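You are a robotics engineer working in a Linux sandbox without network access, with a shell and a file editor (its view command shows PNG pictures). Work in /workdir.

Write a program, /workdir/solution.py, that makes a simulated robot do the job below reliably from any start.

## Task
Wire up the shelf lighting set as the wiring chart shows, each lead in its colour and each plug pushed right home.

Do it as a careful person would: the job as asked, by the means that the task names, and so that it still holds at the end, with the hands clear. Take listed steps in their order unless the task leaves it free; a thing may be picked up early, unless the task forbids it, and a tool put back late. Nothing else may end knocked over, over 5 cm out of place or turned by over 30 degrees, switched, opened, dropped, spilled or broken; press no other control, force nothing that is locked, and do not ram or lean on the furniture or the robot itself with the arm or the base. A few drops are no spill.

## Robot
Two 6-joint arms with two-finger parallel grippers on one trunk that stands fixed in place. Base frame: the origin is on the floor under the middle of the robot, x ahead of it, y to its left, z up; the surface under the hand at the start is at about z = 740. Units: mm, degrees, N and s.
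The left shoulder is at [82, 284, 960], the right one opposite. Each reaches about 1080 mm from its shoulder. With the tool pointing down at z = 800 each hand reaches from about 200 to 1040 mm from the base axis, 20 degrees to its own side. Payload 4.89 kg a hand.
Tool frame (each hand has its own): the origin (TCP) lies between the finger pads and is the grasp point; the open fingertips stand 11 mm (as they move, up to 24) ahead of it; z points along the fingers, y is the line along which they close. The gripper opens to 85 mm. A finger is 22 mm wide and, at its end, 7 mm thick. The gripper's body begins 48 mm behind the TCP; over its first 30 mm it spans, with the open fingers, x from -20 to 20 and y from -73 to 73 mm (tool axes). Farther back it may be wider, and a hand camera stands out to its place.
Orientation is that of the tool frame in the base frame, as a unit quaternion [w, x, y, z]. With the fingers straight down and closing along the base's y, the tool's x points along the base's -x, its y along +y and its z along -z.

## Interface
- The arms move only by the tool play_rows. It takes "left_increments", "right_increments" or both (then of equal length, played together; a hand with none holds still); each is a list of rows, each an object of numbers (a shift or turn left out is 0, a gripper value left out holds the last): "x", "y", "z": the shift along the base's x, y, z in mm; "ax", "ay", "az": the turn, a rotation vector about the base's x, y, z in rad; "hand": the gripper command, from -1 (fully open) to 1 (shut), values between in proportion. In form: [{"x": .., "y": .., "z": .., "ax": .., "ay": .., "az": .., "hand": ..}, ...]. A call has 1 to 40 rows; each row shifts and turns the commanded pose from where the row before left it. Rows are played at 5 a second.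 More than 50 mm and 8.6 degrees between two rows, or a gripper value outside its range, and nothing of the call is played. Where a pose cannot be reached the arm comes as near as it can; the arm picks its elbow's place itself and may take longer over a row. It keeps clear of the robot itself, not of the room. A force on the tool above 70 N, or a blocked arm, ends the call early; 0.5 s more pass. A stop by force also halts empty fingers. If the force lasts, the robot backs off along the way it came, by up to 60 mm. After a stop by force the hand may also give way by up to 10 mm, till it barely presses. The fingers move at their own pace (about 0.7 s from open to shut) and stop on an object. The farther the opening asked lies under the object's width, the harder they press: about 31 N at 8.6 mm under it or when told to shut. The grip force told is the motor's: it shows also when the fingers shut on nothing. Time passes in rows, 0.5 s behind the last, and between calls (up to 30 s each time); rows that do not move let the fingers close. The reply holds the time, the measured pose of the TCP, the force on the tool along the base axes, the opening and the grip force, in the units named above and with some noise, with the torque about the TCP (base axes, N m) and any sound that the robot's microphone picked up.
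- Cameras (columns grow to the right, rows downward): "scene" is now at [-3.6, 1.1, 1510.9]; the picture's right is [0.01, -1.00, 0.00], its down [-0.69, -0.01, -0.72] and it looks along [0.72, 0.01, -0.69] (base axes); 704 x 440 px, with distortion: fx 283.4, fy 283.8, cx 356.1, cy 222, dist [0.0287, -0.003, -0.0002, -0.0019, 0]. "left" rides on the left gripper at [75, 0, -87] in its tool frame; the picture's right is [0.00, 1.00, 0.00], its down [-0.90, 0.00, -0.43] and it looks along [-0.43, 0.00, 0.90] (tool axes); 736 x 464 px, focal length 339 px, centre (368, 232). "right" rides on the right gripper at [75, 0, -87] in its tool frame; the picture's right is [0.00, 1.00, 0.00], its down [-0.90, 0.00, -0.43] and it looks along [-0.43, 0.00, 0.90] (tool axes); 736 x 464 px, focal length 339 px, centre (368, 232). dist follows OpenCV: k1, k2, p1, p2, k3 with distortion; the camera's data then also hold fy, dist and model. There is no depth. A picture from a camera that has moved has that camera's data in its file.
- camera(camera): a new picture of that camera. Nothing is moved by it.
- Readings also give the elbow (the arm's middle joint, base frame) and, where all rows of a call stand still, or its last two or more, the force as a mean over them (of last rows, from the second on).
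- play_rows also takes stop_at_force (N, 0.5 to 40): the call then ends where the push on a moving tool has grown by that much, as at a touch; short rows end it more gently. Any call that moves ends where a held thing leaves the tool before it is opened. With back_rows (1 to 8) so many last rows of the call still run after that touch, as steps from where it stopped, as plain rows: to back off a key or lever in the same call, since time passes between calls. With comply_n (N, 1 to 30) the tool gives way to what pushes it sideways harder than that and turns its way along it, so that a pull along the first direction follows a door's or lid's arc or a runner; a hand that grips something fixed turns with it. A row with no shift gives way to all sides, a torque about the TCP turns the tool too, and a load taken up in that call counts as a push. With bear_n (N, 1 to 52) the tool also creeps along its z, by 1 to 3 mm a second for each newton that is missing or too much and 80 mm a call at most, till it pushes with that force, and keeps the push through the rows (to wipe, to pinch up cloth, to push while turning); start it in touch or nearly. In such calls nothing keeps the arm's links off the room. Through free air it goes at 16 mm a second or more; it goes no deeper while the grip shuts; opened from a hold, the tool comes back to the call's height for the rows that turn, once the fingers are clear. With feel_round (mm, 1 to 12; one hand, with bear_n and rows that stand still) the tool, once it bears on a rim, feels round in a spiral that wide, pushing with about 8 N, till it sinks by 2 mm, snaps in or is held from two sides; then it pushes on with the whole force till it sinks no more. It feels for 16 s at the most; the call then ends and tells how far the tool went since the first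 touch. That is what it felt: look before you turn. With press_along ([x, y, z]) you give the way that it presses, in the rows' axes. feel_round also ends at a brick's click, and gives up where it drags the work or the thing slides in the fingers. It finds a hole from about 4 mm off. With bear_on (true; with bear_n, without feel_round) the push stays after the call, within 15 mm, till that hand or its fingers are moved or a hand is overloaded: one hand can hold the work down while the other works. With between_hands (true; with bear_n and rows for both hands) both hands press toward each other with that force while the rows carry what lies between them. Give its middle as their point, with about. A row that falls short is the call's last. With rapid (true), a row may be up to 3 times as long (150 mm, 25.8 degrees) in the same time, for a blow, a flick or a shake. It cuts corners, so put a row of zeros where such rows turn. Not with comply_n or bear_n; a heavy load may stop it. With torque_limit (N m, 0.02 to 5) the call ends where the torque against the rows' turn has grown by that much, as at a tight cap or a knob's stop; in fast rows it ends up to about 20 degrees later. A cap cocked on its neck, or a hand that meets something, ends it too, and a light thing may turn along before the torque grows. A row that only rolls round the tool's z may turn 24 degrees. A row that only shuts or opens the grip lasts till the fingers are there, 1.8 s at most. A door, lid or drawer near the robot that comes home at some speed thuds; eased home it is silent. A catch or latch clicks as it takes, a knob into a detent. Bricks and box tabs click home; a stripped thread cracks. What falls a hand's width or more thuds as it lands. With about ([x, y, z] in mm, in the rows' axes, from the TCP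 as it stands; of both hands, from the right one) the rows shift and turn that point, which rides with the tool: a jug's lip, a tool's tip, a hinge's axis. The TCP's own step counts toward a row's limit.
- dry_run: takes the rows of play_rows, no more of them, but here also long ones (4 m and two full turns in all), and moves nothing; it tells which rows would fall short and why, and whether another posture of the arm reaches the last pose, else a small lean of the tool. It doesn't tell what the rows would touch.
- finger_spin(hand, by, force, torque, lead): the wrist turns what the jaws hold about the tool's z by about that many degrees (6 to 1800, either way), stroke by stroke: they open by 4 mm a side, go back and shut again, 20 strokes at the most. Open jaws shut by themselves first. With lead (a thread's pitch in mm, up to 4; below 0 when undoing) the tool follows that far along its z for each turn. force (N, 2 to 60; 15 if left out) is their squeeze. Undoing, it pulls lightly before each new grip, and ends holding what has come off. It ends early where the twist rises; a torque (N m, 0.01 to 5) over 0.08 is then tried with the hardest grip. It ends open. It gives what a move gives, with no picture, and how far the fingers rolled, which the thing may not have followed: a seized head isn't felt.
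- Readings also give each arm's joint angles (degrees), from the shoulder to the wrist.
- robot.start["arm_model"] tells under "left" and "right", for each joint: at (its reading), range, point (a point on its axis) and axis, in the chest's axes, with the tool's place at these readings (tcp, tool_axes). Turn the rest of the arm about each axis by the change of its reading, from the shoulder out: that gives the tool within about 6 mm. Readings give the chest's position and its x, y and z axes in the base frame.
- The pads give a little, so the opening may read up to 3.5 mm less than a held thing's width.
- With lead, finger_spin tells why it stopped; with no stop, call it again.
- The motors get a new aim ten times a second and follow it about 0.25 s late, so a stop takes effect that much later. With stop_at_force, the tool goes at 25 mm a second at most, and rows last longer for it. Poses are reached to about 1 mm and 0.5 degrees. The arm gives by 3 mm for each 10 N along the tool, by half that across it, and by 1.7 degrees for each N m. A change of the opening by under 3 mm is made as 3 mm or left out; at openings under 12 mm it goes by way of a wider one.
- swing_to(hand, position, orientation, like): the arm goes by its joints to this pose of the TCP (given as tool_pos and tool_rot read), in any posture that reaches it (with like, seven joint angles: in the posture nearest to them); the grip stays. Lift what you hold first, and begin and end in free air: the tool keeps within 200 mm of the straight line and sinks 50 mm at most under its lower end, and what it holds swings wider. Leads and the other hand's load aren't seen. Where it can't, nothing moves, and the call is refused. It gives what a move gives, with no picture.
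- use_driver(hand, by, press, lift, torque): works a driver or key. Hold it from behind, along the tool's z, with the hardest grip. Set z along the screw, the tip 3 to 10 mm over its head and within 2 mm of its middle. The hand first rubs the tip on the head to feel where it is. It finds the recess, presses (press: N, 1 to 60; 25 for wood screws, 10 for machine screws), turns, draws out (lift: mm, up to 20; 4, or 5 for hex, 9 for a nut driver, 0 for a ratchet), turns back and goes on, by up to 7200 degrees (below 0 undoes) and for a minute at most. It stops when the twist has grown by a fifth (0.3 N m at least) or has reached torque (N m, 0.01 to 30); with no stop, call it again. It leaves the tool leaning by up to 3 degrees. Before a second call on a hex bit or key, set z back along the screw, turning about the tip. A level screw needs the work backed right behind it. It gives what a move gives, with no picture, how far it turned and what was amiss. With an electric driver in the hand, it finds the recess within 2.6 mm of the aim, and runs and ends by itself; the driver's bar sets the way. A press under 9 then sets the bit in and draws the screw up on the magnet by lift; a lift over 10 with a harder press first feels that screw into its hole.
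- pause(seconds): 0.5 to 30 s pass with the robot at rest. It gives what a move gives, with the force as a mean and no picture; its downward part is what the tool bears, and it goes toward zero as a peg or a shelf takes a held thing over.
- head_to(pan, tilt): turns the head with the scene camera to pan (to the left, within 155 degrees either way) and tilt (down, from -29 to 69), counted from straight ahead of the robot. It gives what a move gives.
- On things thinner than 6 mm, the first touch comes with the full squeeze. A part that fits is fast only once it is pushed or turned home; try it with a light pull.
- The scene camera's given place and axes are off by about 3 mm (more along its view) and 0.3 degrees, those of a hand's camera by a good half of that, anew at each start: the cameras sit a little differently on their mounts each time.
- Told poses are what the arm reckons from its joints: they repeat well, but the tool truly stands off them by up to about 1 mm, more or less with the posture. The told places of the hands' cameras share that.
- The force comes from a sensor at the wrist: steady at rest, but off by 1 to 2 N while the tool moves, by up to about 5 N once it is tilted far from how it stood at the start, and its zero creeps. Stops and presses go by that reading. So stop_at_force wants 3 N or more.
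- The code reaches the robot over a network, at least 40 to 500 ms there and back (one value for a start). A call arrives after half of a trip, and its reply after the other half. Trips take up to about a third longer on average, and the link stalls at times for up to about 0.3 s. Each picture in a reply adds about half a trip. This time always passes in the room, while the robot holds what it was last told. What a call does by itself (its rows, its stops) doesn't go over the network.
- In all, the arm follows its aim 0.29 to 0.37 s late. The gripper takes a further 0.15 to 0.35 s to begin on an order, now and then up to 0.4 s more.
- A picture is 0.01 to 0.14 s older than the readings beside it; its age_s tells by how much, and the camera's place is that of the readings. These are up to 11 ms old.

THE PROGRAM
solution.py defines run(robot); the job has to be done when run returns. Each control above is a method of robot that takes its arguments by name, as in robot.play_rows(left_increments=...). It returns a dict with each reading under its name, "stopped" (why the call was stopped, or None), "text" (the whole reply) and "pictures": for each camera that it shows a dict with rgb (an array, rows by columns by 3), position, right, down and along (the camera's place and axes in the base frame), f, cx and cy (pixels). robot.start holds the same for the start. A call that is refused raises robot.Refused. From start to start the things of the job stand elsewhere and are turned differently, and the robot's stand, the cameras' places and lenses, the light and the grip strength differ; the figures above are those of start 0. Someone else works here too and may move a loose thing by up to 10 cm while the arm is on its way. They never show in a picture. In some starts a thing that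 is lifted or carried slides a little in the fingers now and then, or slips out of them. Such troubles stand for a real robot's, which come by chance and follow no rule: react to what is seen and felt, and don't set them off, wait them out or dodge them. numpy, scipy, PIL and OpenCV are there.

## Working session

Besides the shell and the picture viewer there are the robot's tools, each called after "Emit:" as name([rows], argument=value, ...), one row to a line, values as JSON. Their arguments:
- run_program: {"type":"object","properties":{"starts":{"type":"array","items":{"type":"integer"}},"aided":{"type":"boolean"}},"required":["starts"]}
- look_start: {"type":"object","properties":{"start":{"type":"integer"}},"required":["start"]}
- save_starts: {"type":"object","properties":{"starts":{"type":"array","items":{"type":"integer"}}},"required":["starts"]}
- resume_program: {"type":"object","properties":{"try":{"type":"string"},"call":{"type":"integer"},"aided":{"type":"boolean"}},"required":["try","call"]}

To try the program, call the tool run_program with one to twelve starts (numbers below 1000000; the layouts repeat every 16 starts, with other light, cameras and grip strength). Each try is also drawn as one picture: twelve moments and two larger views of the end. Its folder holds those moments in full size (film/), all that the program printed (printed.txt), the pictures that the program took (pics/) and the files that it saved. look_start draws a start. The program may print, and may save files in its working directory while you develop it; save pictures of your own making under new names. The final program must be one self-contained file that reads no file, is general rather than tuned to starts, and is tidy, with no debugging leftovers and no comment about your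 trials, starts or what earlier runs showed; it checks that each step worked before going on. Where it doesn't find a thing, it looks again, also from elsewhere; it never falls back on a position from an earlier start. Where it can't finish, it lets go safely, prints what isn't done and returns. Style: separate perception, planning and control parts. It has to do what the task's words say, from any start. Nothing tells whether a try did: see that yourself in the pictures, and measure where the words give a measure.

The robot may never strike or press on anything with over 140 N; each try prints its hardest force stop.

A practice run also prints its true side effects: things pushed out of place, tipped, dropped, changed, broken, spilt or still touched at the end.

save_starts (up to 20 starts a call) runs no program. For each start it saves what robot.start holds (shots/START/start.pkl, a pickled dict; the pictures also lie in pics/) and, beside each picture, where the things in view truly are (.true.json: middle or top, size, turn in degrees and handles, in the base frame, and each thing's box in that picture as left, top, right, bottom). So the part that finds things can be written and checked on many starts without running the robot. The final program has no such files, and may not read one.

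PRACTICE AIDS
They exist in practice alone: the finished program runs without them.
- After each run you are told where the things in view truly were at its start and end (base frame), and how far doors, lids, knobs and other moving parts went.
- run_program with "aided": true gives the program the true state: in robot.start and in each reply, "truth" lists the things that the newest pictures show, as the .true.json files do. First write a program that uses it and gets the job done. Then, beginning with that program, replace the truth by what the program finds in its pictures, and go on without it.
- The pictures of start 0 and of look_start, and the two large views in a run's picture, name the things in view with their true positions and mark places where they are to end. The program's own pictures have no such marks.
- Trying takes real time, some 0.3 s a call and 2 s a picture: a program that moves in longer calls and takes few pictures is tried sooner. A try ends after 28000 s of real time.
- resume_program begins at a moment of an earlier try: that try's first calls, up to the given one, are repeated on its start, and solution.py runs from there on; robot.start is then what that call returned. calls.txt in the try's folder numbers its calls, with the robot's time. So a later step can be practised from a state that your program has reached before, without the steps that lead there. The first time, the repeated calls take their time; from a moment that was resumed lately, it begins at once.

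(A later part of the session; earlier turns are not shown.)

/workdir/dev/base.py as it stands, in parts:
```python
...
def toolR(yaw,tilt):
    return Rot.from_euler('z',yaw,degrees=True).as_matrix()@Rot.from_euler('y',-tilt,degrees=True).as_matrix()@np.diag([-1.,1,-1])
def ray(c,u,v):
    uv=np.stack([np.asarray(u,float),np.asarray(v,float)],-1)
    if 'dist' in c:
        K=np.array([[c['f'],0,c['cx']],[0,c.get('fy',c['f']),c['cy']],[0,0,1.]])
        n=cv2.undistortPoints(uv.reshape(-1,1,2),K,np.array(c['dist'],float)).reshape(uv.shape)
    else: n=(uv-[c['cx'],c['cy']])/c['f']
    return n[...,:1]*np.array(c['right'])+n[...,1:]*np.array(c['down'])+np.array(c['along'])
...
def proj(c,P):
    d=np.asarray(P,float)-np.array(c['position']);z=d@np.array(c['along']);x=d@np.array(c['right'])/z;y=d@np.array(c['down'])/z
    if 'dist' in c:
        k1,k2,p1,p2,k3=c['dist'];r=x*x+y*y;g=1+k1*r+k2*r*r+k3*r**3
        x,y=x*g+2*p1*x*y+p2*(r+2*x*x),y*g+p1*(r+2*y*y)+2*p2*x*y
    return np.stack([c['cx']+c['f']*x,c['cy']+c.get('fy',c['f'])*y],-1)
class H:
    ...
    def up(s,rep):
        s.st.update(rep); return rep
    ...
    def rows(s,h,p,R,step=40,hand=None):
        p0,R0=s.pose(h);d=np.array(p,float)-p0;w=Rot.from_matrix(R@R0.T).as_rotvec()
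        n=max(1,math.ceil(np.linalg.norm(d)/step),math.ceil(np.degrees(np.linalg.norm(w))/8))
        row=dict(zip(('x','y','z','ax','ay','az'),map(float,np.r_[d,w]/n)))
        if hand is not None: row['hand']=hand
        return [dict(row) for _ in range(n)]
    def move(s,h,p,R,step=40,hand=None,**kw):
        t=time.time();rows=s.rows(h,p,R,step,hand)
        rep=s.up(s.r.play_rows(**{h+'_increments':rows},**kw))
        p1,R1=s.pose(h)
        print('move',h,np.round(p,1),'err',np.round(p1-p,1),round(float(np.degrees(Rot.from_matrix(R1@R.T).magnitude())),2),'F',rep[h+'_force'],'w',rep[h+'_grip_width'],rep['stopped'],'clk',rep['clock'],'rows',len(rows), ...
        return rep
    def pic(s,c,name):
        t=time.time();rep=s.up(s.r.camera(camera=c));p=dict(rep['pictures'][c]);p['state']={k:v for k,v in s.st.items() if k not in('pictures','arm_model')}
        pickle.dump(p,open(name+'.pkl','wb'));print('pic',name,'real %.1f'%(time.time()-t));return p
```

```bash
cd /workdir/runs/003_start0; ls . pics; head -c 500 printed.txt; cat calls.txt | head -5; cd /workdir/dev; cat > sheet.py <<'EOF'
import sys,pickle,numpy as np,cv2
def load(f):
    return pickle.load(open(f,'rb'))['rgb'] if f.endswith('pkl') else cv2.imread(f)[...,::-1]
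def sheet(ims,out='/workdir/v/a.png',cols=2,scale=1):
    h=max(i.shape[0] for i in ims);w=max(i.shape[1] for i in ims);W=np.zeros((h*((len(ims)+cols-1)//cols),w*cols,3),np.uint8)
    for j,i in enumerate(ims): W[j//cols*h:j//cols*h+i.shape[0],j%cols*w:j%cols*w+i.shape[1]]=i
    if scale!=1: W=cv2.resize(W,None,fx=scale,fy=scale,interpolation=cv2.INTER_CUBIC if scale>1 else cv2.INTER_AREA)
    cv2.imwrite(out,W[...,::-1])
if __name__=='__main__':
    sheet([load(f)[::-1,::-1] if 'scene' not in f else load(f) for f in sys.argv[1:]])
EOF
R=../runs/003_start0; python3 sheet.py $R/l1.pkl $R/l3.pkl $R/r1.pkl $R/r3.pkl $R/l6.pkl $R/l7.pkl
```

```text
.:
calls.txt
film
film.png
l0.pkl
l1.pkl
l2.pkl
l3.pkl
l4.pkl
l5.pkl
l6.pkl
l7.pkl
pics
printed.txt
r1.pkl
r2.pkl
r3.pkl
s0.pkl
solution.py

pics:
000_left.json
000_left.png
000_right.json
000_right.png
000_scene.json
000_scene.png
002_left.json
002_left.png
004_left.json
004_left.png
007_left.json
007_left.png
009_left.json
009_left.png
011_left.json
011_left.png
012_scene.json
012_scene.png
014_left.json
014_left.png
017_left.json
017_left.png
019_left.json
019_left.png
022_right.json
022_right.png
024_right.json
024_right.png
027_right.json
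027_right.png
/workdir/runs/003_start0 True 2
move left [760 330 900] err [ 0.1 -0.1  0. ] 0.14 F [-0.1, -1.0, 0.5] w 85.0 None clk 1.8 rows 5 real 0.5 []
clock: 1.8
left_tool_pos: [760.1, 329.9, 900.0]
left_tool_rot: [0.173, -0.001, 0.985, 0.0]
left_force: [-0.1, -1.0, 0.5]
left_ft_torque: [0.12, 0.01, 0.03]
left_grip_width: 85.0
left_gripper_force: 0.0
left_joint angles: [-4.1, 28.8, 0.0, 98.7, 147.3, 88.6, -3.8]
left_elbow: [265.0, 427.8, 1332.0]
right_tool_pos: [598.4, -283.2, 1094.4]
right_tool_rot: [0.01 1.8 s play_rows
2 2.1 s camera
3 4.1 s play_rows
4 4.4 s camera
5 6.3 s play_rows
```

View /workdir/v/a.png

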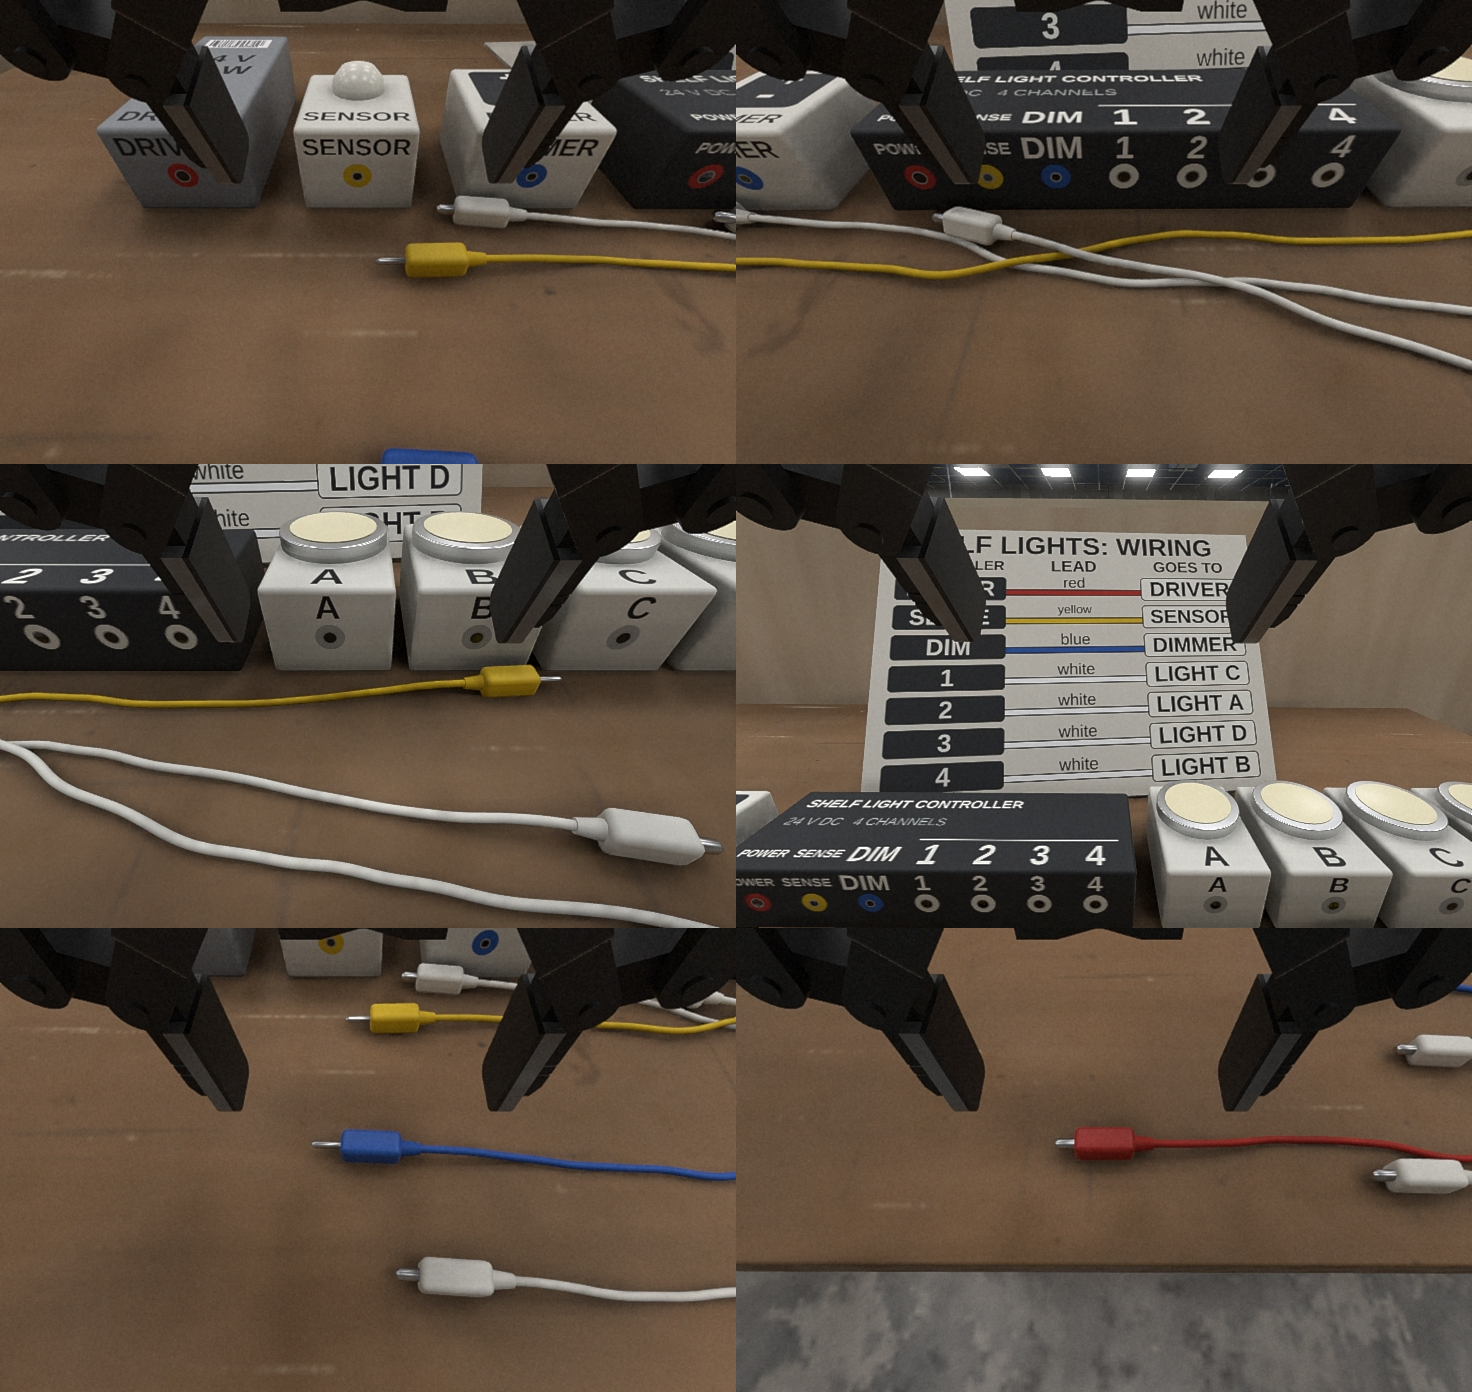

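```bash
cd /workdir/dev; cat > m1.py <<'EOF'
from base import *
from sheet import *
R='../runs/003_start0/'
P={n:pickle.load(open(R+n+'.pkl','rb')) for n in 'l0 l1 l2 l3 l4 l5 l6 l7 r1 r2 r3'.split()}
def tri(obs):
    A=np.zeros((3,3));b=np.zeros(3)
    for c,u,v in obs:
        d=ray(c,u,v);d/=np.linalg.norm(d);M=np.eye(3)-np.outer(d,d);A+=M;b+=M@c['position']
    X=np.linalg.solve(A,b);return X.round(1),[ (proj(c,X)-[u,v]).round(1) for c,u,v in obs]
f=lambda n,u,v:(P[n],735-u%736,463-v%464)
print('dim',tri([f('l1',532,175),f('l3',746,178),f('l6',485,942)]))
print('pow',tri([f('l1',706,176),f('l3',920,177)]))
print('4',tri([f('r1',180,636),f('r3',1096,904)]))
print('A',tri([f('r1',329,637),f('r3',1215,905)]))
def rect(c,o,a,b,na,nb,s):
    A,B=np.meshgrid(np.arange(na)*s,np.arange(nb)*s);X=np.array(o)+A[...,None]*np.array(a)+B[...,None]*np.array(b)
    uv=proj(c,X).astype(np.float32);return cv2.remap(c['rgb'],uv[...,0],uv[...,1],cv2.INTER_CUBIC)
def grid(im,n):
    im=im.copy();im[::n,::4]=(0,255,0);im[::4,::n]=(0,255,0);return im
ims=[grid(rect(P['l6'],[790,350,746.5],[0,-1,0],[-1,0,0],700,400,.1),100),grid(rect(P['l7'],[674,490,746.5],[0,-1,0],[-1,0,0],700,400,.1),100),
grid(rect(P['l3'],[902,170,790],[0,-1,0],[0,0,-1],700,300,.2),50),grid(rect(P['r1'],[902,-40,790],[0,-1,0],[0,0,-1],700,300,.2),50)]
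sheet(ims)
EOF
python3 m1.py
cat > kin.py <<'EOF'
from base import *
class Kin:
    def __init__(s,start,h):
        m=start['arm_model'][h];k=[0,1,3,4,5,6]
        C=np.array(start['chest axes'],float).T;o=np.array(start['chest position'],float)
        s.at=np.radians(np.array(m['at'])[k]);s.rng=np.radians(np.array(m['range'])[k]);s.pt=np.array(m['point'])[k]@C.T+o;ax=np.array(m['axis'])[k]@C.T
        s.ax=ax/np.linalg.norm(ax,axis=1,keepdims=True);s.tcp=C@m['tcp']+o;s.R=C@np.array(m['tool_axes']).T
    def fk(s,q):
        R=np.eye(3);t=np.zeros(3);pts=[];axs=[]
        for i in range(6):
            pts.append(R@s.pt[i]+t);axs.append(R@s.ax[i])
            Q=cv2.Rodrigues(s.ax[i]*(q[i]-s.at[i]))[0];t=t+R@(s.pt[i]-Q@s.pt[i]);R=R@Q
        return R@s.tcp+t,R@s.R,np.array(pts),np.array(axs)
    def ik(s,p,R,q=None):
        q=(s.at if q is None else q).copy()
        for it in range(60):
            p0,R0,pts,axs=s.fk(q);e=np.r_[p-p0,300*cv2.Rodrigues(R@R0.T)[0].ravel()]
            if np.linalg.norm(e)<.2: return q
            J=np.vstack([np.cross(axs,p0-pts).T,300*axs.T]);dq=np.linalg.solve(J.T@J+25*np.eye(6),J.T@e)
            q=np.clip(q+dq*min(1,.3/np.abs(dq).max()),s.rng[:,0],s.rng[:,1])
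        return None
if __name__=='__main__':
    st=pickle.load(open('../shots/0/start.pkl','rb'));K=Kin(st,'left')
    print(np.degrees(K.ik(np.array([760,330,900.]),toolR(0,20))).round(1))
    for yaw in (0,90,-90):
      for tilt in (0,10,20,30):
        print(yaw,tilt,end=': ')
        for y in range(-300,800,100):
            q=K.ik(np.array([885,y,775.]),toolR(yaw,tilt));print(y,'--' if q is None else int(np.degrees(q[2])),end=' | ')
        print()
EOF
python3 kin.py
```

```text
dim (array([894.3, 244.1, 763.5]), [array([ 0.3, -0.8]), array([0.1, 0.7]), array([-0.2,  0. ])])
pow (array([894.1, 154. , 763.5]), [array([ 0.1, -0.3]), array([-0. ,  0.4])])
4 (array([889.3, -56.5, 768.5]), [array([ 1.3, -2. ]), array([-0.9,  2. ])])
A (array([ 889.7, -130.2,  767.3]), [array([ 1.4, -2. ]), array([-1. ,  1.8])])
[ -4.1  28.8  98.8 147.6  88.6  -3.9]
0 0: -300 -- | -200 -- | -100 -- | 0 -- | 100 36 | 200 48 | 300 54 | 400 57 | 500 56 | 600 51 | 700 41 | 
0 10: -300 -- | -200 -- | -100 -- | 0 34 | 100 50 | 200 60 | 300 66 | 400 68 | 500 67 | 600 63 | 700 55 | 
0 20: -300 -- | -200 -- | -100 22 | 0 47 | 100 61 | 200 70 | 300 75 | 400 77 | 500 76 | 600 72 | 700 65 | 
0 30: -300 -- | -200 -- | -100 36 | 0 56 | 100 68 | 200 77 | 300 82 | 400 84 | 500 83 | 600 80 | 700 73 | 
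90 0: -300 -- | -200 -- | -100 -- | 0 -- | 100 36 | 200 48 | 300 54 | 400 57 | 500 56 | 600 51 | 700 41 | 
90 10: -300 -- | -200 -- | -100 -- | 0 -- | 100 27 | 200 44 | 300 52 | 400 56 | 500 57 | 600 54 | 700 46 | 
90 20: -300 -- | -200 -- | -100 -- | 0 -- | 100 14 | 200 38 | 300 50 | 400 55 | 500 57 | 600 56 | 700 50 | 
90 30: -300 -- | -200 -- | -100 -- | 0 -- | 100 -- | 200 32 | 300 46 | 400 54 | 500 57 | 600 57 | 700 52 | 
-90 0: -300 -- | -200 -- | -100 -- | 0 -- | 100 36 | 200 48 | 300 54 | 400 57 | 500 56 | 600 51 | 700 41 | 
-90 10: -300 -- | -200 -- | -100 -- | 0 24 | 100 42 | 200 51 | 300 56 | 400 57 | 500 54 | 600 47 | 700 35 | 
-90 20: -300 -- | -200 -- | -100 -- | 0 33 | 100 47 | 200 54 | 300 57 | 400 56 | 500 52 | 600 43 | 700 26 | 
-90 30: -300 -- | -200 -- | -100 17 | 0 39 | 100 50 | 200 56 | 300 57 | 400 55 | 500 49 | 600 37 | 700 9 | 
```

View /workdir/v/a.png

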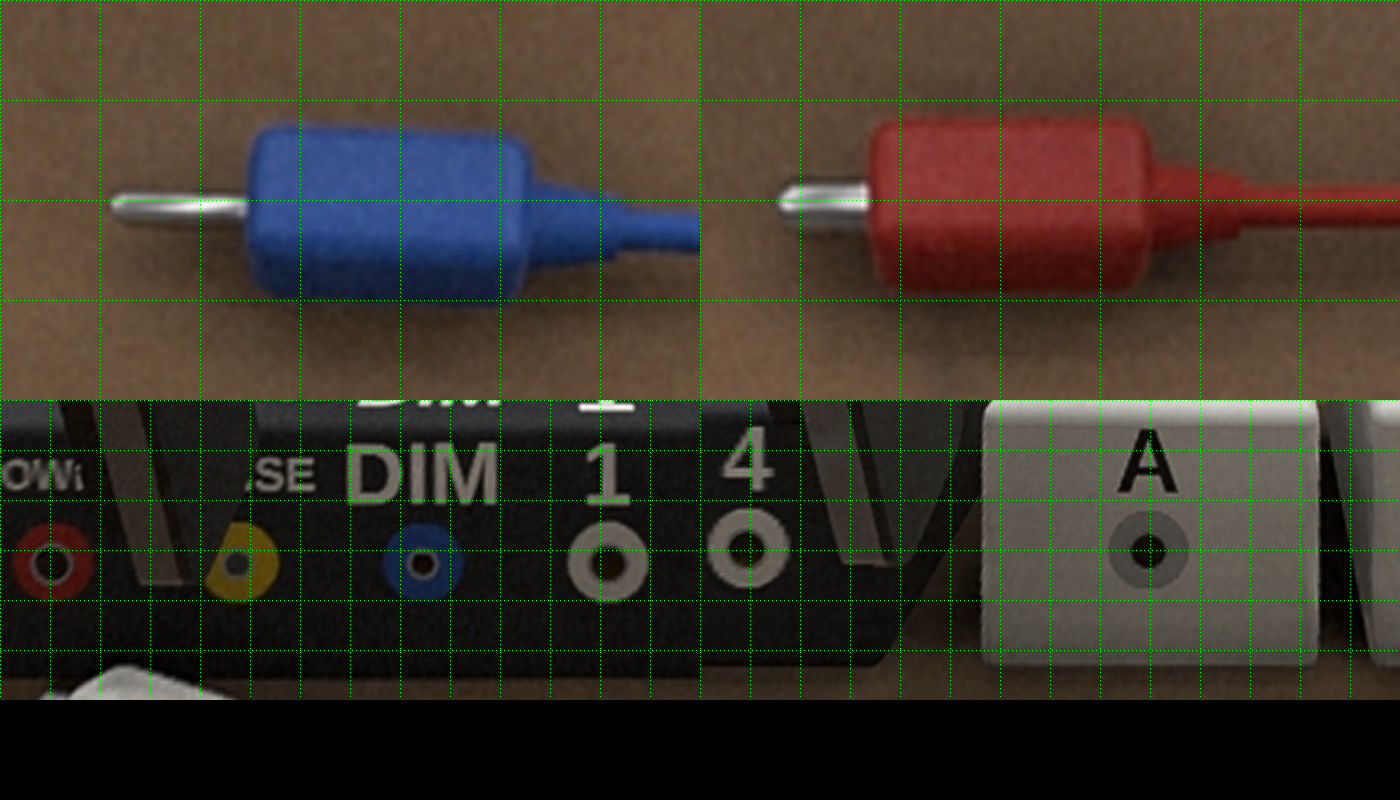

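```bash
cd /workdir/dev; cat > e2.py <<'EOF'
import sys; sys.path.insert(0,'/workdir/dev')
from base import *
def W(w): return 1-2*w/85
def run(robot):
    h=H(robot)
    def play(rows,hand='left',**kw):
        r=h.up(robot.play_rows(**{hand+'_increments':rows},**kw));print('  play',r[hand+'_tool_pos'],'F',r[hand+'_force'],'T',r[hand+'_ft_torque'],'w',r[hand+'_grip_width'],r[hand+'_gripper_force'],r['stopped'],r['clock'],{k:v for k,v in r.items() if not k.startswith(('left_','right_','chest','head','left j')) and k not in('text','pictures','stopped','clock')});return r
    for w,t in ((24,0),(13,0),(13,20)):
        h.move('left',[780,420,780],toolR(0,t),hand=W(w));play([{}]*3)
        play([dict(z=-2.)]*12,stop_at_force=4);play([{}]*3);play([dict(z=20.)])
    t=15;hd=87;d=np.array([math.cos(math.radians(hd)),math.sin(math.radians(hd)),0])
    c=np.array([770,312.5,0.]);th=math.radians(t)
    p=c+d*(13.5-3-(24*math.sin(th)+11*math.cos(th)));p[2]=744.5+24*math.cos(th)+11*math.sin(th)
    h.move('left',p+[0,0,40],toolR(hd,t),hand=W(25));h.pic('left','a0')
    h.move('left',p,toolR(hd,t),step=10);h.pic('left','a1')
    play([dict(hand=1.)]);play([{}]*3);h.pic('left','a2')
    h.move('left',p+[0,0,50],toolR(hd,t),step=10);h.pic('left','a3')
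    off=13.5-3-(24*math.sin(th)+11*math.cos(th));dz=p[2]-746.5
    s=np.array([894.3,244.1,762.])
    q=s+[-13.5+off,0,dz]
    h.move('left',q+[-50,0,30],toolR(0,t),step=15);h.pic('left','a4');h.pic('scene','s1')
    h.move('left',q+[-18,0,0],toolR(0,t),step=10);h.pic('left','a5');play([{}]*3)
    h.move('right',[820,90,800],toolR(60,25));h.pic('right','b0')
    for i in range(8):
        r=play([dict(x=1.)]*3+[{}]*2)
        if abs(r['left_force'][0])>25:break
    h.pic('left','a6');h.pic('right','b1')
EOF
cp e2.py ../solution.py
```

```text
(no output)
```

Emit:
run_program(starts=[0])

```text
start 0: the program ran to its end; ended at 67 s after 42 calls; force stops 0; side effects: lt lead3 a is still touched; picture: runs/004_start0/film.png
truly, at the start (base frame, mm): red lead middle [656.0, 198.0, 743.0]; red plug middle [654.0, 460.0, 746.0], turned 0.0 degrees; red plug middle [657.0, -63.0, 746.0], turned -180.0 degrees; yellow lead middle [864.0, 39.0, 743.0]; yellow plug middle [853.0, 300.0, 746.0], turned 2.0 degrees; yellow plug middle [882.0, -223.0, 746.0], turned -176.0 degrees; blue lead middle [757.0, 51.0, 743.0]; blue plug middle [770.0, 314.0, 746.0], turned -3.0 degrees; blue plug middle [746.0, -212.0, 746.0], turned 177.0 degrees; white lead middle [631.0, 55.0, 743.0]; white plug middle [638.0, 316.0, 746.0], turned -2.0 degrees; white plug middle [623.0, -206.0, 746.0], turned 178.0 degrees; white lead middle [696.0, 18.0, 743.0]; white plug middle [711.0, 279.0, 746.0], turned -4.0 degrees; white plug middle [679.0, -243.0, 746.0], turned 176.0 degrees; white lead middle [803.0, -123.0, 744.0]
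truly, at the end (base frame, mm): red lead middle [656.0, 198.0, 743.0]; red plug middle [654.0, 460.0, 746.0], turned 0.0 degrees; red plug middle [657.0, -63.0, 746.0], turned -180.0 degrees; yellow lead middle [864.0, 39.0, 743.0]; yellow plug middle [853.0, 300.0, 746.0], turned 2.0 degrees; blue lead middle [766.0, 53.0, 745.0]; blue plug middle [882.0, 245.0, 763.0], turned -90.0 degrees; white lead middle [631.0, 55.0, 743.0]; white plug middle [638.0, 316.0, 746.0], turned -2.0 degrees; white lead middle [696.0, 18.0, 743.0]; white plug middle [711.0, 279.0, 746.0], turned -4.0 degrees; white lead middle [803.0, -123.0, 744.0]; white plug middle [875.0, 127.0, 748.0], turned -18.0 degrees; white lead middle [845.0, 13.0, 743.0]; white plug middle [887.0, 269.0, 746.0], turned -7.0 degrees; wiring chart middle [1123.0, -27.0, 873.0], turned -85.0 degrees
79.5, 420.1, 766.6] F [0.4, 0.6, 0.6] T [-0.09, 0.06, -0.04] w 13.6 0.2 stopped in row 9 (left hand): the force on the tool changed by as much as was asked; the commanded pose now lies on the row's line, as far along as the tool got 24.0 {'stopped in row 9 (left hand)': "the force on the tool changed by as much as was asked; the commanded pose now lies on the row's line, as far along as the tool got"}
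  play [779.5, 420.1, 766.6] F [0.3, 0.1, -0.1] T [-0.02, 0.05, -0.02] w 13.6 0.0 None 25.6 {}
  play [779.5, 420.0, 786.5] F [-0.4, -0.3, -1.1] T [0.02, -0.09, -0.02] w 13.6 0.0 None 26.7 {}
move left [769.7 306.2 810.5] err [-0.6  0.6  0.7] 0.29 F [0.2, 0.9, -0.5] w 25.5 None clk 29.8 rows 11 real 0.7 []
pic a0 real 0.7
move left [769.7 306.2 770.5] err [ 1.  -0.6  0.1] 0.37 F [0.4, 0.7, -0.1] w 25.5 None clk 32.1 rows 5 real 0.4 []
pic a1 real 0.4
  play [770.6, 305.7, 770.7] F [0.5, 1.0, -0.6] T [-0.12, 0.09, 0.01] w 13.3 31.0 None 34.0 {}
  play [770.6, 305.7, 770.7] F [0.6, 0.8, 0.0] T [-0.1, 0.11, 0.01] w 12.9 31.1 None 35.5 {}
pic a2 real 0.7
move left [769.7 306.2 820.5] err [-0.6  0.6 -0.6] 0.1 F [1.4, -0.1, -0.3] w 12.9 None clk 37.9 rows 5 real 1.1 []
pic a3 real 0.6
move left [824.5 244.1 816. ] err [-1.   0.6 -0.4] 0.31 F [0.5, -0.7, 0.3] w 13.3 None clk 41.4 rows 11 real 2.0 []
pic a4 real 0.7
pic s1 real 0.7
move left [856.5 244.1 786. ] err [ 0.8 -0.2  0.4] 0.24 F [-0.6, 0.0, -0.2] w 13.3 None clk 44.1 rows 5 real 1.1 []
pic a5 real 0.5
  play [857.2, 243.9, 786.4] F [-0.3, 0.0, -0.2] T [-0.02, -0.03, -0.02] w 12.9 31.1 None 46.0 {}
move right [820  90 800] err [-1.1 -0.7  0.2] 0.26 F [-1.3, -1.6, -0.4] w 85.0 None clk 49.9 rows 14 real 1.6 []
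pic b0 real 0.7
  play [860.4, 243.4, 786.4] F [-0.3, -0.1, 0.2] T [-0.01, -0.02, -0.02] w 12.9 31.0 None 52.2 {}
  play [863.0, 243.4, 786.4] F [-0.7, 0.7, -0.2] T [-0.04, 0.02, -0.02] w 12.9 31.1 None 54.1 {}
  play [865.2, 243.9, 787.1] F [-2.9, 0.7, 2.5] T [0.04, 0.07, 0.02] w 12.9 31.0 None 56.0 {}
  play [866.9, 244.0, 787.4] F [-8.2, 0.7, 3.4] T [0.02, 0.14, 0.02] w 12.9 30.8 None 57.9 {}
  play [869.2, 244.0, 787.5] F [-8.7, 1.1, 3.7] T [-0.05, 0.17, -0.01] w 12.9 30.6 None 59.9 {}
  play [870.4, 244.0, 787.5] F [-17.5, 1.9, 4.4] T [0.01, 0.43, 0.04] w 12.9 30.8 None 61.8 {}
  play [871.5, 243.8, 787.9] F [-22.1, 2.6, 5.4] T [-0.08, 0.51, 0.02] w 12.9 30.5 None 63.7 {}
  play [875.1, 244.0, 788.1] F [-21.2, 2.2, 6.8] T [-0.03, 0.46, 0.02] w 12.9 30.9 None 65.6 {}
pic a6 real 0.7
pic b1 real 0.6
```

```bash
cd /workdir/dev; R=$(ls -d ../runs/*|tail -1); grep -v '^pic' $R/printed.txt | cut -c1-210; python3 sheet.py $R/{a0,a2,a4,a5,b0,b1}.pkl
```

```text
move left [780 420 780] err [ 0.1 -0.4  0. ] 0.16 F [0.8, 1.5, 0.9] w 24.5 None clk 2.4 rows 8 real 0.6 []
  play [780.0, 419.7, 779.7] F [0.7, 1.4, 0.4] T [-0.2, 0.11, -0.01] w 24.5 0.1 None 4.0 {}
  play [780.1, 419.7, 763.9] F [1.0, 1.6, 0.6] T [-0.22, 0.13, 0.0] w 24.5 0.1 stopped in row 11 (left hand): the force on the tool changed by as much as was asked; the commanded pose now lies on the row's line
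  play [780.2, 419.7, 763.9] F [1.0, 1.4, 0.2] T [-0.2, 0.15, 0.0] w 24.5 0.1 None 8.6 {}
  play [780.2, 419.6, 783.7] F [0.5, 1.4, -0.3] T [-0.2, 0.08, -0.02] w 24.5 0.1 None 9.7 {}
move left [780 420 780] err [ 0.2 -0.5 -0.4] 0.16 F [0.4, 0.9, -0.2] w 13.6 None clk 11.4 rows 1 real 0.4 []
  play [780.2, 419.5, 779.6] F [0.4, 1.2, -0.2] T [-0.17, 0.06, 0.0] w 13.6 0.0 None 12.9 {}
  play [779.3, 420.2, 764.6] F [-0.6, 0.8, 1.0] T [-0.11, -0.06, 0.0] w 13.6 0.0 stopped in row 10 (left hand): the force on the tool changed by as much as was asked; the commanded pose now lies on the row's li
  play [779.4, 420.2, 764.6] F [-0.5, 0.7, 0.2] T [-0.1, -0.06, 0.01] w 13.6 0.2 None 17.3 {}
  play [780.3, 420.1, 784.3] F [0.6, 1.4, 0.5] T [-0.21, 0.09, -0.01] w 13.6 0.1 None 18.4 {}
move left [780 420 780] err [-0.5  0.2  0.2] 0.4 F [0.2, -0.3, 0.0] w 13.6 None clk 19.9 rows 3 real 0.5 []
  play [779.4, 420.2, 780.0] F [0.0, -0.1, -0.1] T [0.01, 0.02, -0.03] w 13.6 0.0 None 21.4 {}
  play [779.5, 420.1, 766.6] F [0.4, 0.6, 0.6] T [-0.09, 0.06, -0.04] w 13.6 0.2 stopped in row 9 (left hand): the force on the tool changed by as much as was asked; the commanded pose now lies on the row's lin
  play [779.5, 420.1, 766.6] F [0.3, 0.1, -0.1] T [-0.02, 0.05, -0.02] w 13.6 0.0 None 25.6 {}
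  play [779.5, 420.0, 786.5] F [-0.4, -0.3, -1.1] T [0.02, -0.09, -0.02] w 13.6 0.0 None 26.7 {}
move left [769.7 306.2 810.5] err [-0.6  0.6  0.7] 0.29 F [0.2, 0.9, -0.5] w 25.5 None clk 29.8 rows 11 real 0.7 []
move left [769.7 306.2 770.5] err [ 1.  -0.6  0.1] 0.37 F [0.4, 0.7, -0.1] w 25.5 None clk 32.1 rows 5 real 0.4 []
  play [770.6, 305.7, 770.7] F [0.5, 1.0, -0.6] T [-0.12, 0.09, 0.01] w 13.3 31.0 None 34.0 {}
  play [770.6, 305.7, 770.7] F [0.6, 0.8, 0.0] T [-0.1, 0.11, 0.01] w 12.9 31.1 None 35.5 {}
move left [769.7 306.2 820.5] err [-0.6  0.6 -0.6] 0.1 F [1.4, -0.1, -0.3] w 12.9 None clk 37.9 rows 5 real 1.1 []
move left [824.5 244.1 816. ] err [-1.   0.6 -0.4] 0.31 F [0.5, -0.7, 0.3] w 13.3 None clk 41.4 rows 11 real 2.0 []
move left [856.5 244.1 786. ] err [ 0.8 -0.2  0.4] 0.24 F [-0.6, 0.0, -0.2] w 13.3 None clk 44.1 rows 5 real 1.1 []
  play [857.2, 243.9, 786.4] F [-0.3, 0.0, -0.2] T [-0.02, -0.03, -0.02] w 12.9 31.1 None 46.0 {}
move right [820  90 800] err [-1.1 -0.7  0.2] 0.26 F [-1.3, -1.6, -0.4] w 85.0 None clk 49.9 rows 14 real 1.6 []
  play [860.4, 243.4, 786.4] F [-0.3, -0.1, 0.2] T [-0.01, -0.02, -0.02] w 12.9 31.0 None 52.2 {}
  play [863.0, 243.4, 786.4] F [-0.7, 0.7, -0.2] T [-0.04, 0.02, -0.02] w 12.9 31.1 None 54.1 {}
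  play [865.2, 243.9, 787.1] F [-2.9, 0.7, 2.5] T [0.04, 0.07, 0.02] w 12.9 31.0 None 56.0 {}
  play [866.9, 244.0, 787.4] F [-8.2, 0.7, 3.4] T [0.02, 0.14, 0.02] w 12.9 30.8 None 57.9 {}
  play [869.2, 244.0, 787.5] F [-8.7, 1.1, 3.7] T [-0.05, 0.17, -0.01] w 12.9 30.6 None 59.9 {}
  play [870.4, 244.0, 787.5] F [-17.5, 1.9, 4.4] T [0.01, 0.43, 0.04] w 12.9 30.8 None 61.8 {}
  play [871.5, 243.8, 787.9] F [-22.1, 2.6, 5.4] T [-0.08, 0.51, 0.02] w 12.9 30.5 None 63.7 {}
  play [875.1, 244.0, 788.1] F [-21.2, 2.2, 6.8] T [-0.03, 0.46, 0.02] w 12.9 30.9 None 65.6 {}
```

View /workdir/v/a.png

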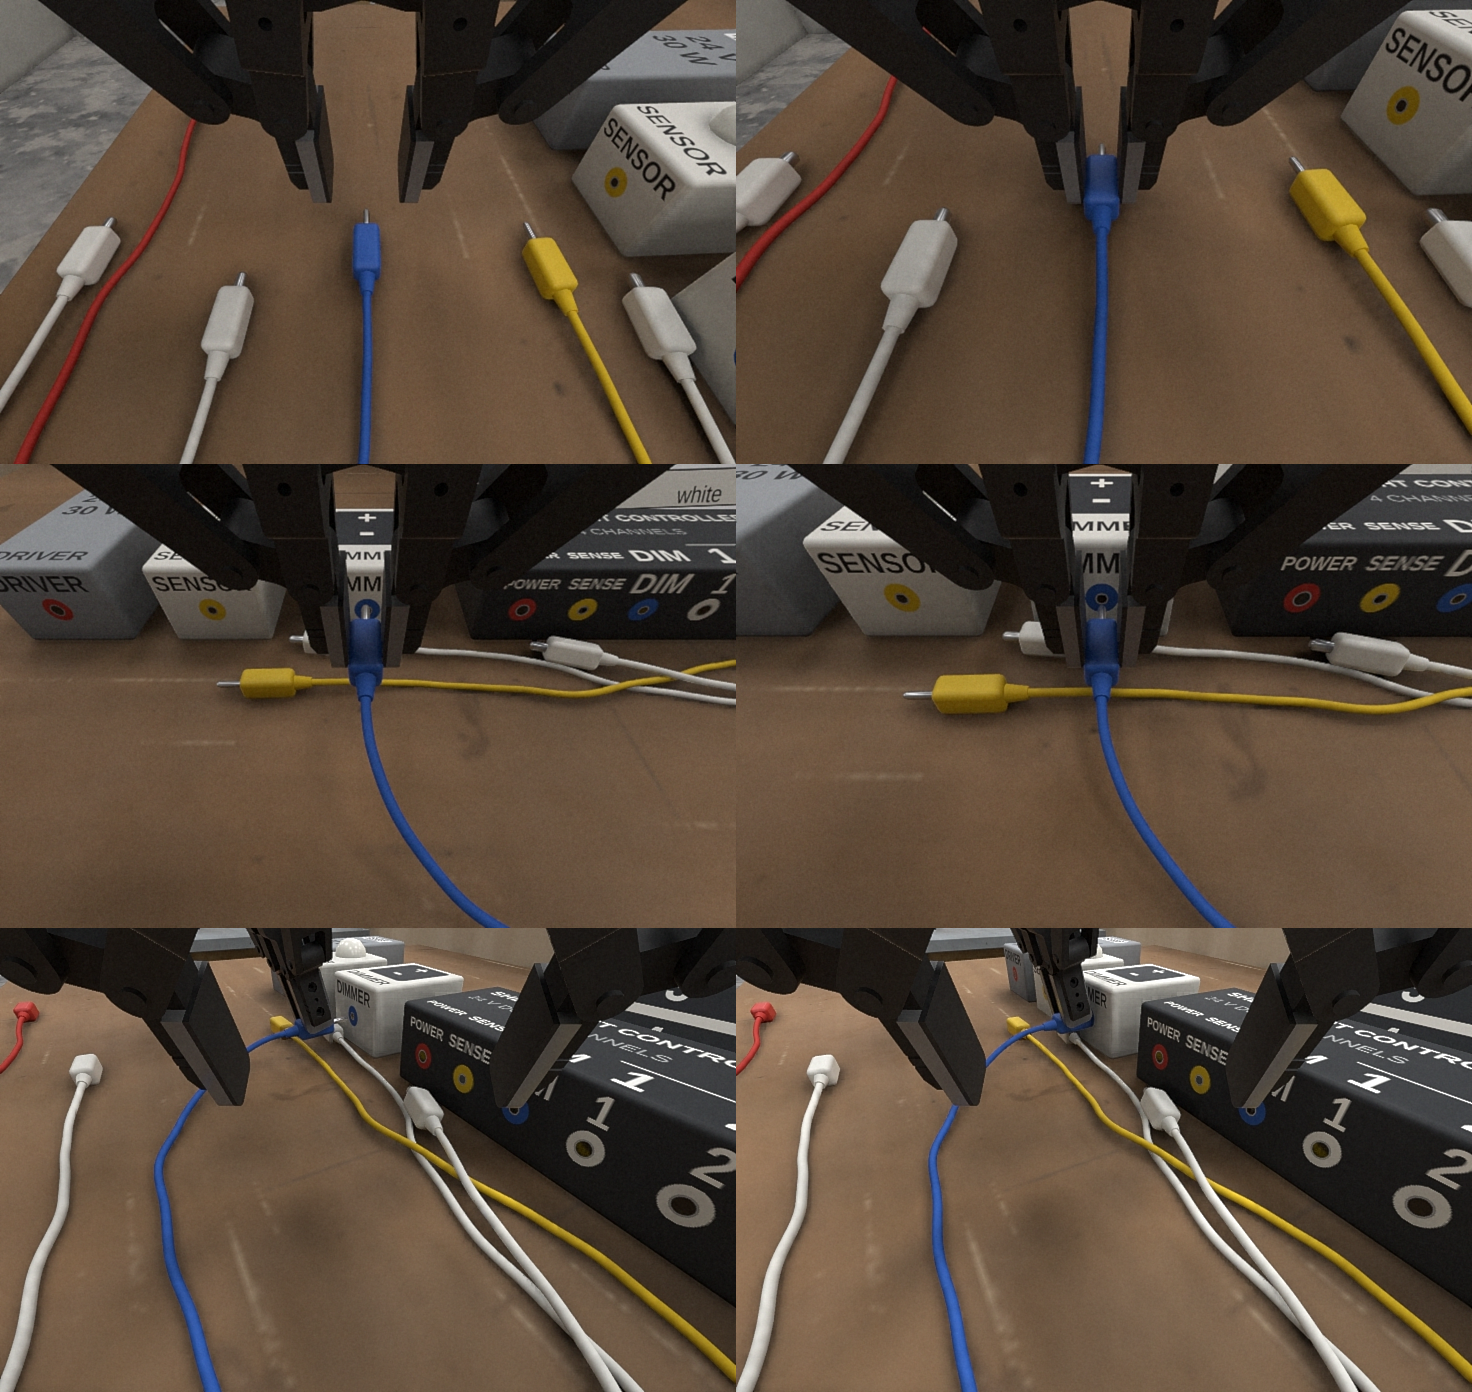

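```bash
cd /workdir/dev; python3 -c "
from sheet import *
R='../runs/004_start0/'
L=lambda n:load(R+n+'.pkl')[::-1,::-1]
g=lambda a:(255*(a/255.)**.7).astype(np.uint8)
sheet([g(L('b0')[10:150,260:440]),g(L('b1')[10:150,260:440]),g(L('a5')[100:240,276:456]),g(L('a6')[100:240,276:456])],scale=3.5)"
```

```text
(no output)
```

View /workdir/v/a.png

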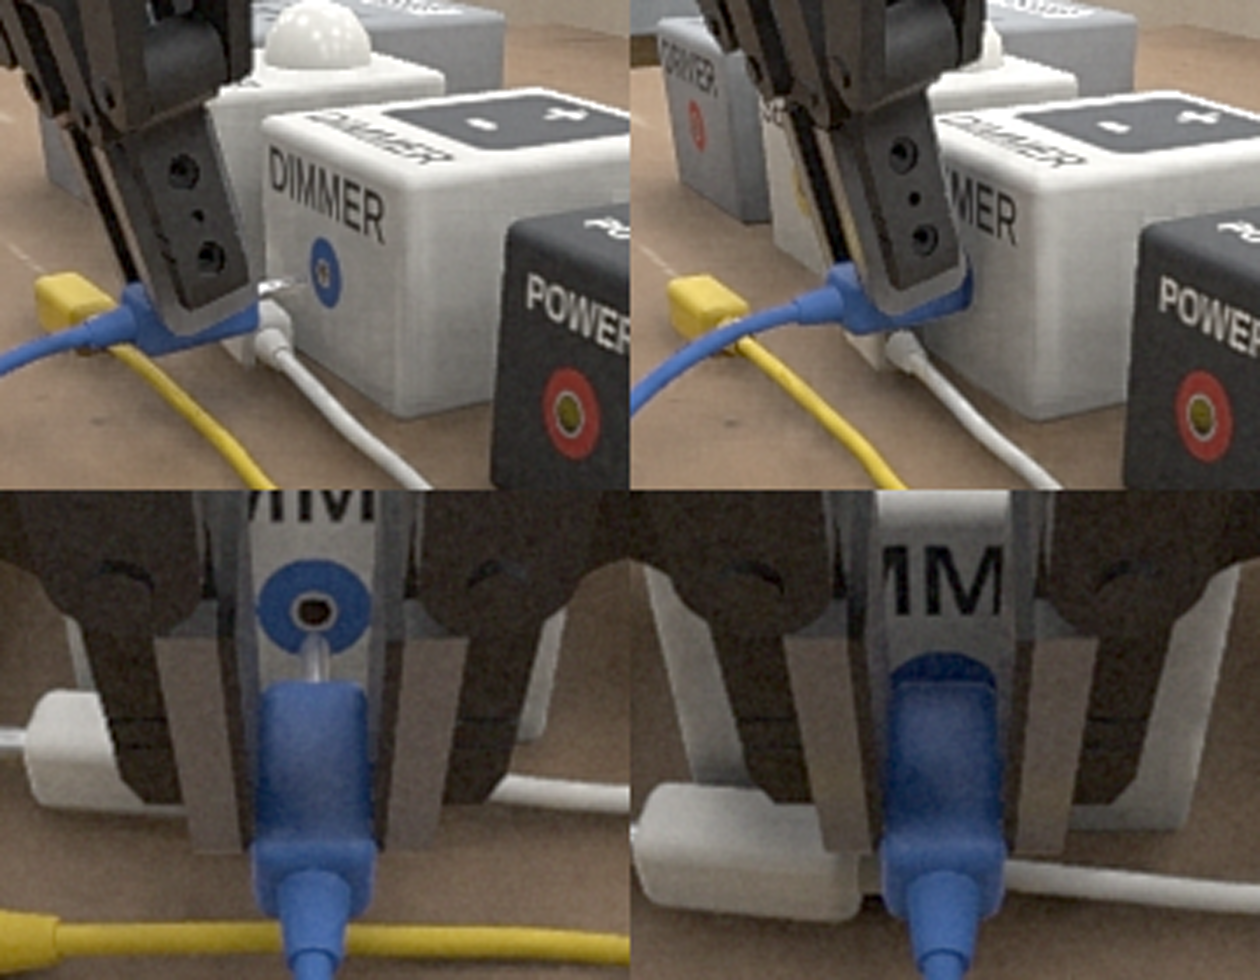

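```bash
cd /workdir/dev; cat >> base.py <<'EOF'
def W(w): return 1-2*w/85
def play(h,rows,hand='left',quiet=False,**kw):
    r=h.up(h.r.play_rows(**{hand+'_increments':rows},**kw))
    ex={k:v for k,v in r.items() if not k.startswith(('left_','right_','chest','head','left j','right j','stopped in')) and k not in('text','pictures','stopped','clock')}
    if not quiet: print('  ',r[hand+'_tool_pos'],'F',r[hand+'_force'],'w',r[hand+'_grip_width'],(r['stopped'] or '')[:60],r['clock'],ex or '')
    return r
EOF
cat > e3.py <<'EOF'
import sys; sys.path.insert(0,'/workdir/dev')
from base import *
def run(robot):
    h=H(robot)
    for i in range(8):
        r=play(h,[dict(x=1.)]+[{}]*3)
        if abs(r['left_force'][0])>42:break
    h.pic('left','a0');h.pic('right','b0')
    print('pull')
    for i in range(9): r=play(h,[dict(x=-1.)]*3+[{}]*2)
    h.pic('left','a1')
    R=toolR(0,15)
    for dy,dz in ((0,0),(1,0),(2,0),(3,0),(-2,0),(0,2),(0,-2),(0,3.5)):
        print('offset',dy,dz)
        p=np.array([856,244+dy,787.5+dz])
        for k in range(2): play(h,h.rows('left',p,R,10)+[{}],quiet=k==0)
        play(h,[dict(x=1.5)]*8+[{}]*2)
        play(h,[dict(x=-3.)]*4+[{}]*2,quiet=True)
    h.pic('left','a2')
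EOF
cp e3.py ../solution.py
```

```text
(no output)
```

Emit:
resume_program(try="runs/004_start0", call=42)

```text
start 0: the program ran to its end; ended at 161 s after 53 calls; force stops 0; side effects: lt lead3 a is still touched; picture: runs/005_start0/film.png
truly, at the start (base frame, mm): red lead middle [656.0, 198.0, 743.0]; red plug middle [654.0, 460.0, 746.0], turned 0.0 degrees; red plug middle [657.0, -63.0, 746.0], turned -180.0 degrees; yellow lead middle [864.0, 39.0, 743.0]; yellow plug middle [853.0, 300.0, 746.0], turned 2.0 degrees; yellow plug middle [882.0, -223.0, 746.0], turned -176.0 degrees; blue lead middle [757.0, 51.0, 743.0]; blue plug middle [770.0, 314.0, 746.0], turned -3.0 degrees; blue plug middle [746.0, -212.0, 746.0], turned 177.0 degrees; white lead middle [631.0, 55.0, 743.0]; white plug middle [638.0, 316.0, 746.0], turned -2.0 degrees; white plug middle [623.0, -206.0, 746.0], turned 178.0 degrees; white lead middle [696.0, 18.0, 743.0]; white plug middle [711.0, 279.0, 746.0], turned -4.0 degrees; white plug middle [679.0, -243.0, 746.0], turned 176.0 degrees; white lead middle [803.0, -123.0, 744.0]
truly, at the end (base frame, mm): red lead middle [656.0, 198.0, 743.0]; red plug middle [654.0, 460.0, 746.0], turned 0.0 degrees; red plug middle [657.0, -63.0, 746.0], turned -180.0 degrees; yellow lead middle [864.0, 39.0, 743.0]; yellow plug middle [853.0, 300.0, 746.0], turned 2.0 degrees; blue lead middle [758.0, 53.0, 746.0]; blue plug middle [861.0, 245.0, 767.0], turned -90.0 degrees; white lead middle [631.0, 55.0, 743.0]; white plug middle [638.0, 316.0, 746.0], turned -2.0 degrees; white lead middle [696.0, 18.0, 743.0]; white plug middle [711.0, 279.0, 746.0], turned -4.0 degrees; white lead middle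 [803.0, -123.0, 744.0]; white plug middle [875.0, 127.0, 748.0], turned -18.0 degrees; white lead middle [845.0, 13.0, 743.0]; white plug middle [887.0, 269.0, 746.0], turned -7.0 degrees; wiring chart middle [1123.0, -27.0, 873.0], turned -85.0 degrees
   [876.5, 243.8, 787.7] F [-19.6, 2.0, 6.1] w 12.9  68.2 {'heard': 'snap'}
   [876.7, 243.8, 787.9] F [-24.3, 1.9, 5.8] w 12.9  69.9 
   [876.8, 243.7, 787.9] F [-28.2, 4.7, 7.7] w 12.9  71.6 
   [877.0, 243.9, 788.0] F [-30.6, 2.6, 8.6] w 12.9  73.3 
   [877.0, 243.9, 788.0] F [-30.5, 2.9, 8.5] w 12.9  75.0 
   [877.5, 244.1, 788.3] F [-32.6, 3.0, 9.1] w 12.9  76.7 
   [878.9, 243.8, 788.3] F [-33.0, 4.8, 9.4] w 12.9  78.4 
   [879.1, 243.9, 788.3] F [-35.9, 3.8, 9.7] w 12.9  80.1 
pic a0 real 0.6
pic b0 real 0.6
pull
   [879.0, 243.9, 788.1] F [-27.1, 2.6, 8.2] w 12.9  82.9 
   [878.7, 244.0, 788.0] F [-18.3, 2.1, 5.9] w 12.9  84.8 
   [878.4, 244.0, 787.8] F [-7.5, 0.9, 2.5] w 12.9  86.7 
   [877.9, 244.1, 787.5] F [2.9, 0.3, 0.8] w 12.9  88.6 
   [877.1, 244.1, 787.4] F [9.8, -0.7, -0.2] w 12.9  90.6 
   [874.2, 244.1, 787.0] F [10.1, -0.6, 0.5] w 12.9  92.5 
   [869.2, 243.8, 787.1] F [3.8, 0.0, 1.4] w 12.9  94.4 
   [865.3, 244.0, 786.3] F [-0.5, 0.7, 1.0] w 12.9  96.3 {'heard': 'pop'}
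   [861.9, 244.1, 786.4] F [0.4, -0.3, 0.4] w 12.9  98.2 
pic a1 real 0.5
offset 0 0
   [856.3, 244.3, 787.7] F [0.0, -0.1, -0.2] w 12.9  101.3 
   [866.6, 244.1, 787.3] F [-2.2, -2.0, -0.1] w 12.9  104.2 
offset 1 0
   [855.8, 245.0, 787.4] F [-0.1, 0.6, 0.3] w 12.9  109.0 
   [867.3, 244.1, 787.2] F [-3.5, -2.9, 0.5] w 12.9  111.9 
offset 2 0
   [856.1, 246.3, 787.8] F [0.1, -0.6, -0.8] w 12.9  116.6 
   [866.3, 244.7, 787.2] F [-3.4, -2.2, -0.4] w 12.9  119.5 
offset 3 0
   [856.1, 247.1, 787.5] F [0.9, -0.1, 0.1] w 12.9  124.3 
   [864.5, 247.2, 788.3] F [-13.1, 0.7, 2.5] w 12.9  127.2 
offset -2 0
   [856.5, 241.1, 787.1] F [-0.7, 0.0, -0.6] w 12.9  131.9 
   [864.3, 241.2, 787.1] F [-12.1, 0.4, 1.2] w 12.9  134.9 
offset 0 2
   [856.5, 243.4, 789.8] F [0.5, -0.4, -0.2] w 12.9  139.6 
   [866.5, 243.9, 787.2] F [-2.6, 0.4, -2.0] w 12.9  142.5 
offset 0 -2
   [856.0, 243.7, 785.6] F [0.4, 0.2, -0.9] w 12.9  147.3 
   [864.8, 243.9, 786.0] F [-8.5, 0.0, 2.2] w 12.9  150.2 
offset 0 3.5
   [855.9, 243.9, 791.0] F [0.1, -0.5, -0.5] w 12.9  155.0 
   [864.6, 243.9, 791.8] F [-12.6, 0.7, 3.0] w 12.9  157.9 
pic a2 real 0.8
```

```bash
cd /workdir/dev; python3 -c "
from sheet import *
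R='../runs/004_start0/';Q='../runs/005_start0/'
L=lambda n:load(n+'.pkl')[::-1,::-1]
g=lambda a:(255*(a/255.)**.7).astype(np.uint8)
sheet([g(L(R+'b0')[10:150,260:440]),g(L(Q+'b0')[10:150,260:440]),g(L(R+'a6')[100:240,276:456]),g(L(Q+'a0')[100:240,276:456]),g(L(Q+'a1')[100:240,276:456]),g(L(Q+'a2')[100:240,276:456])],scale=2.5,cols=3)"
```

```text
(no output)
```

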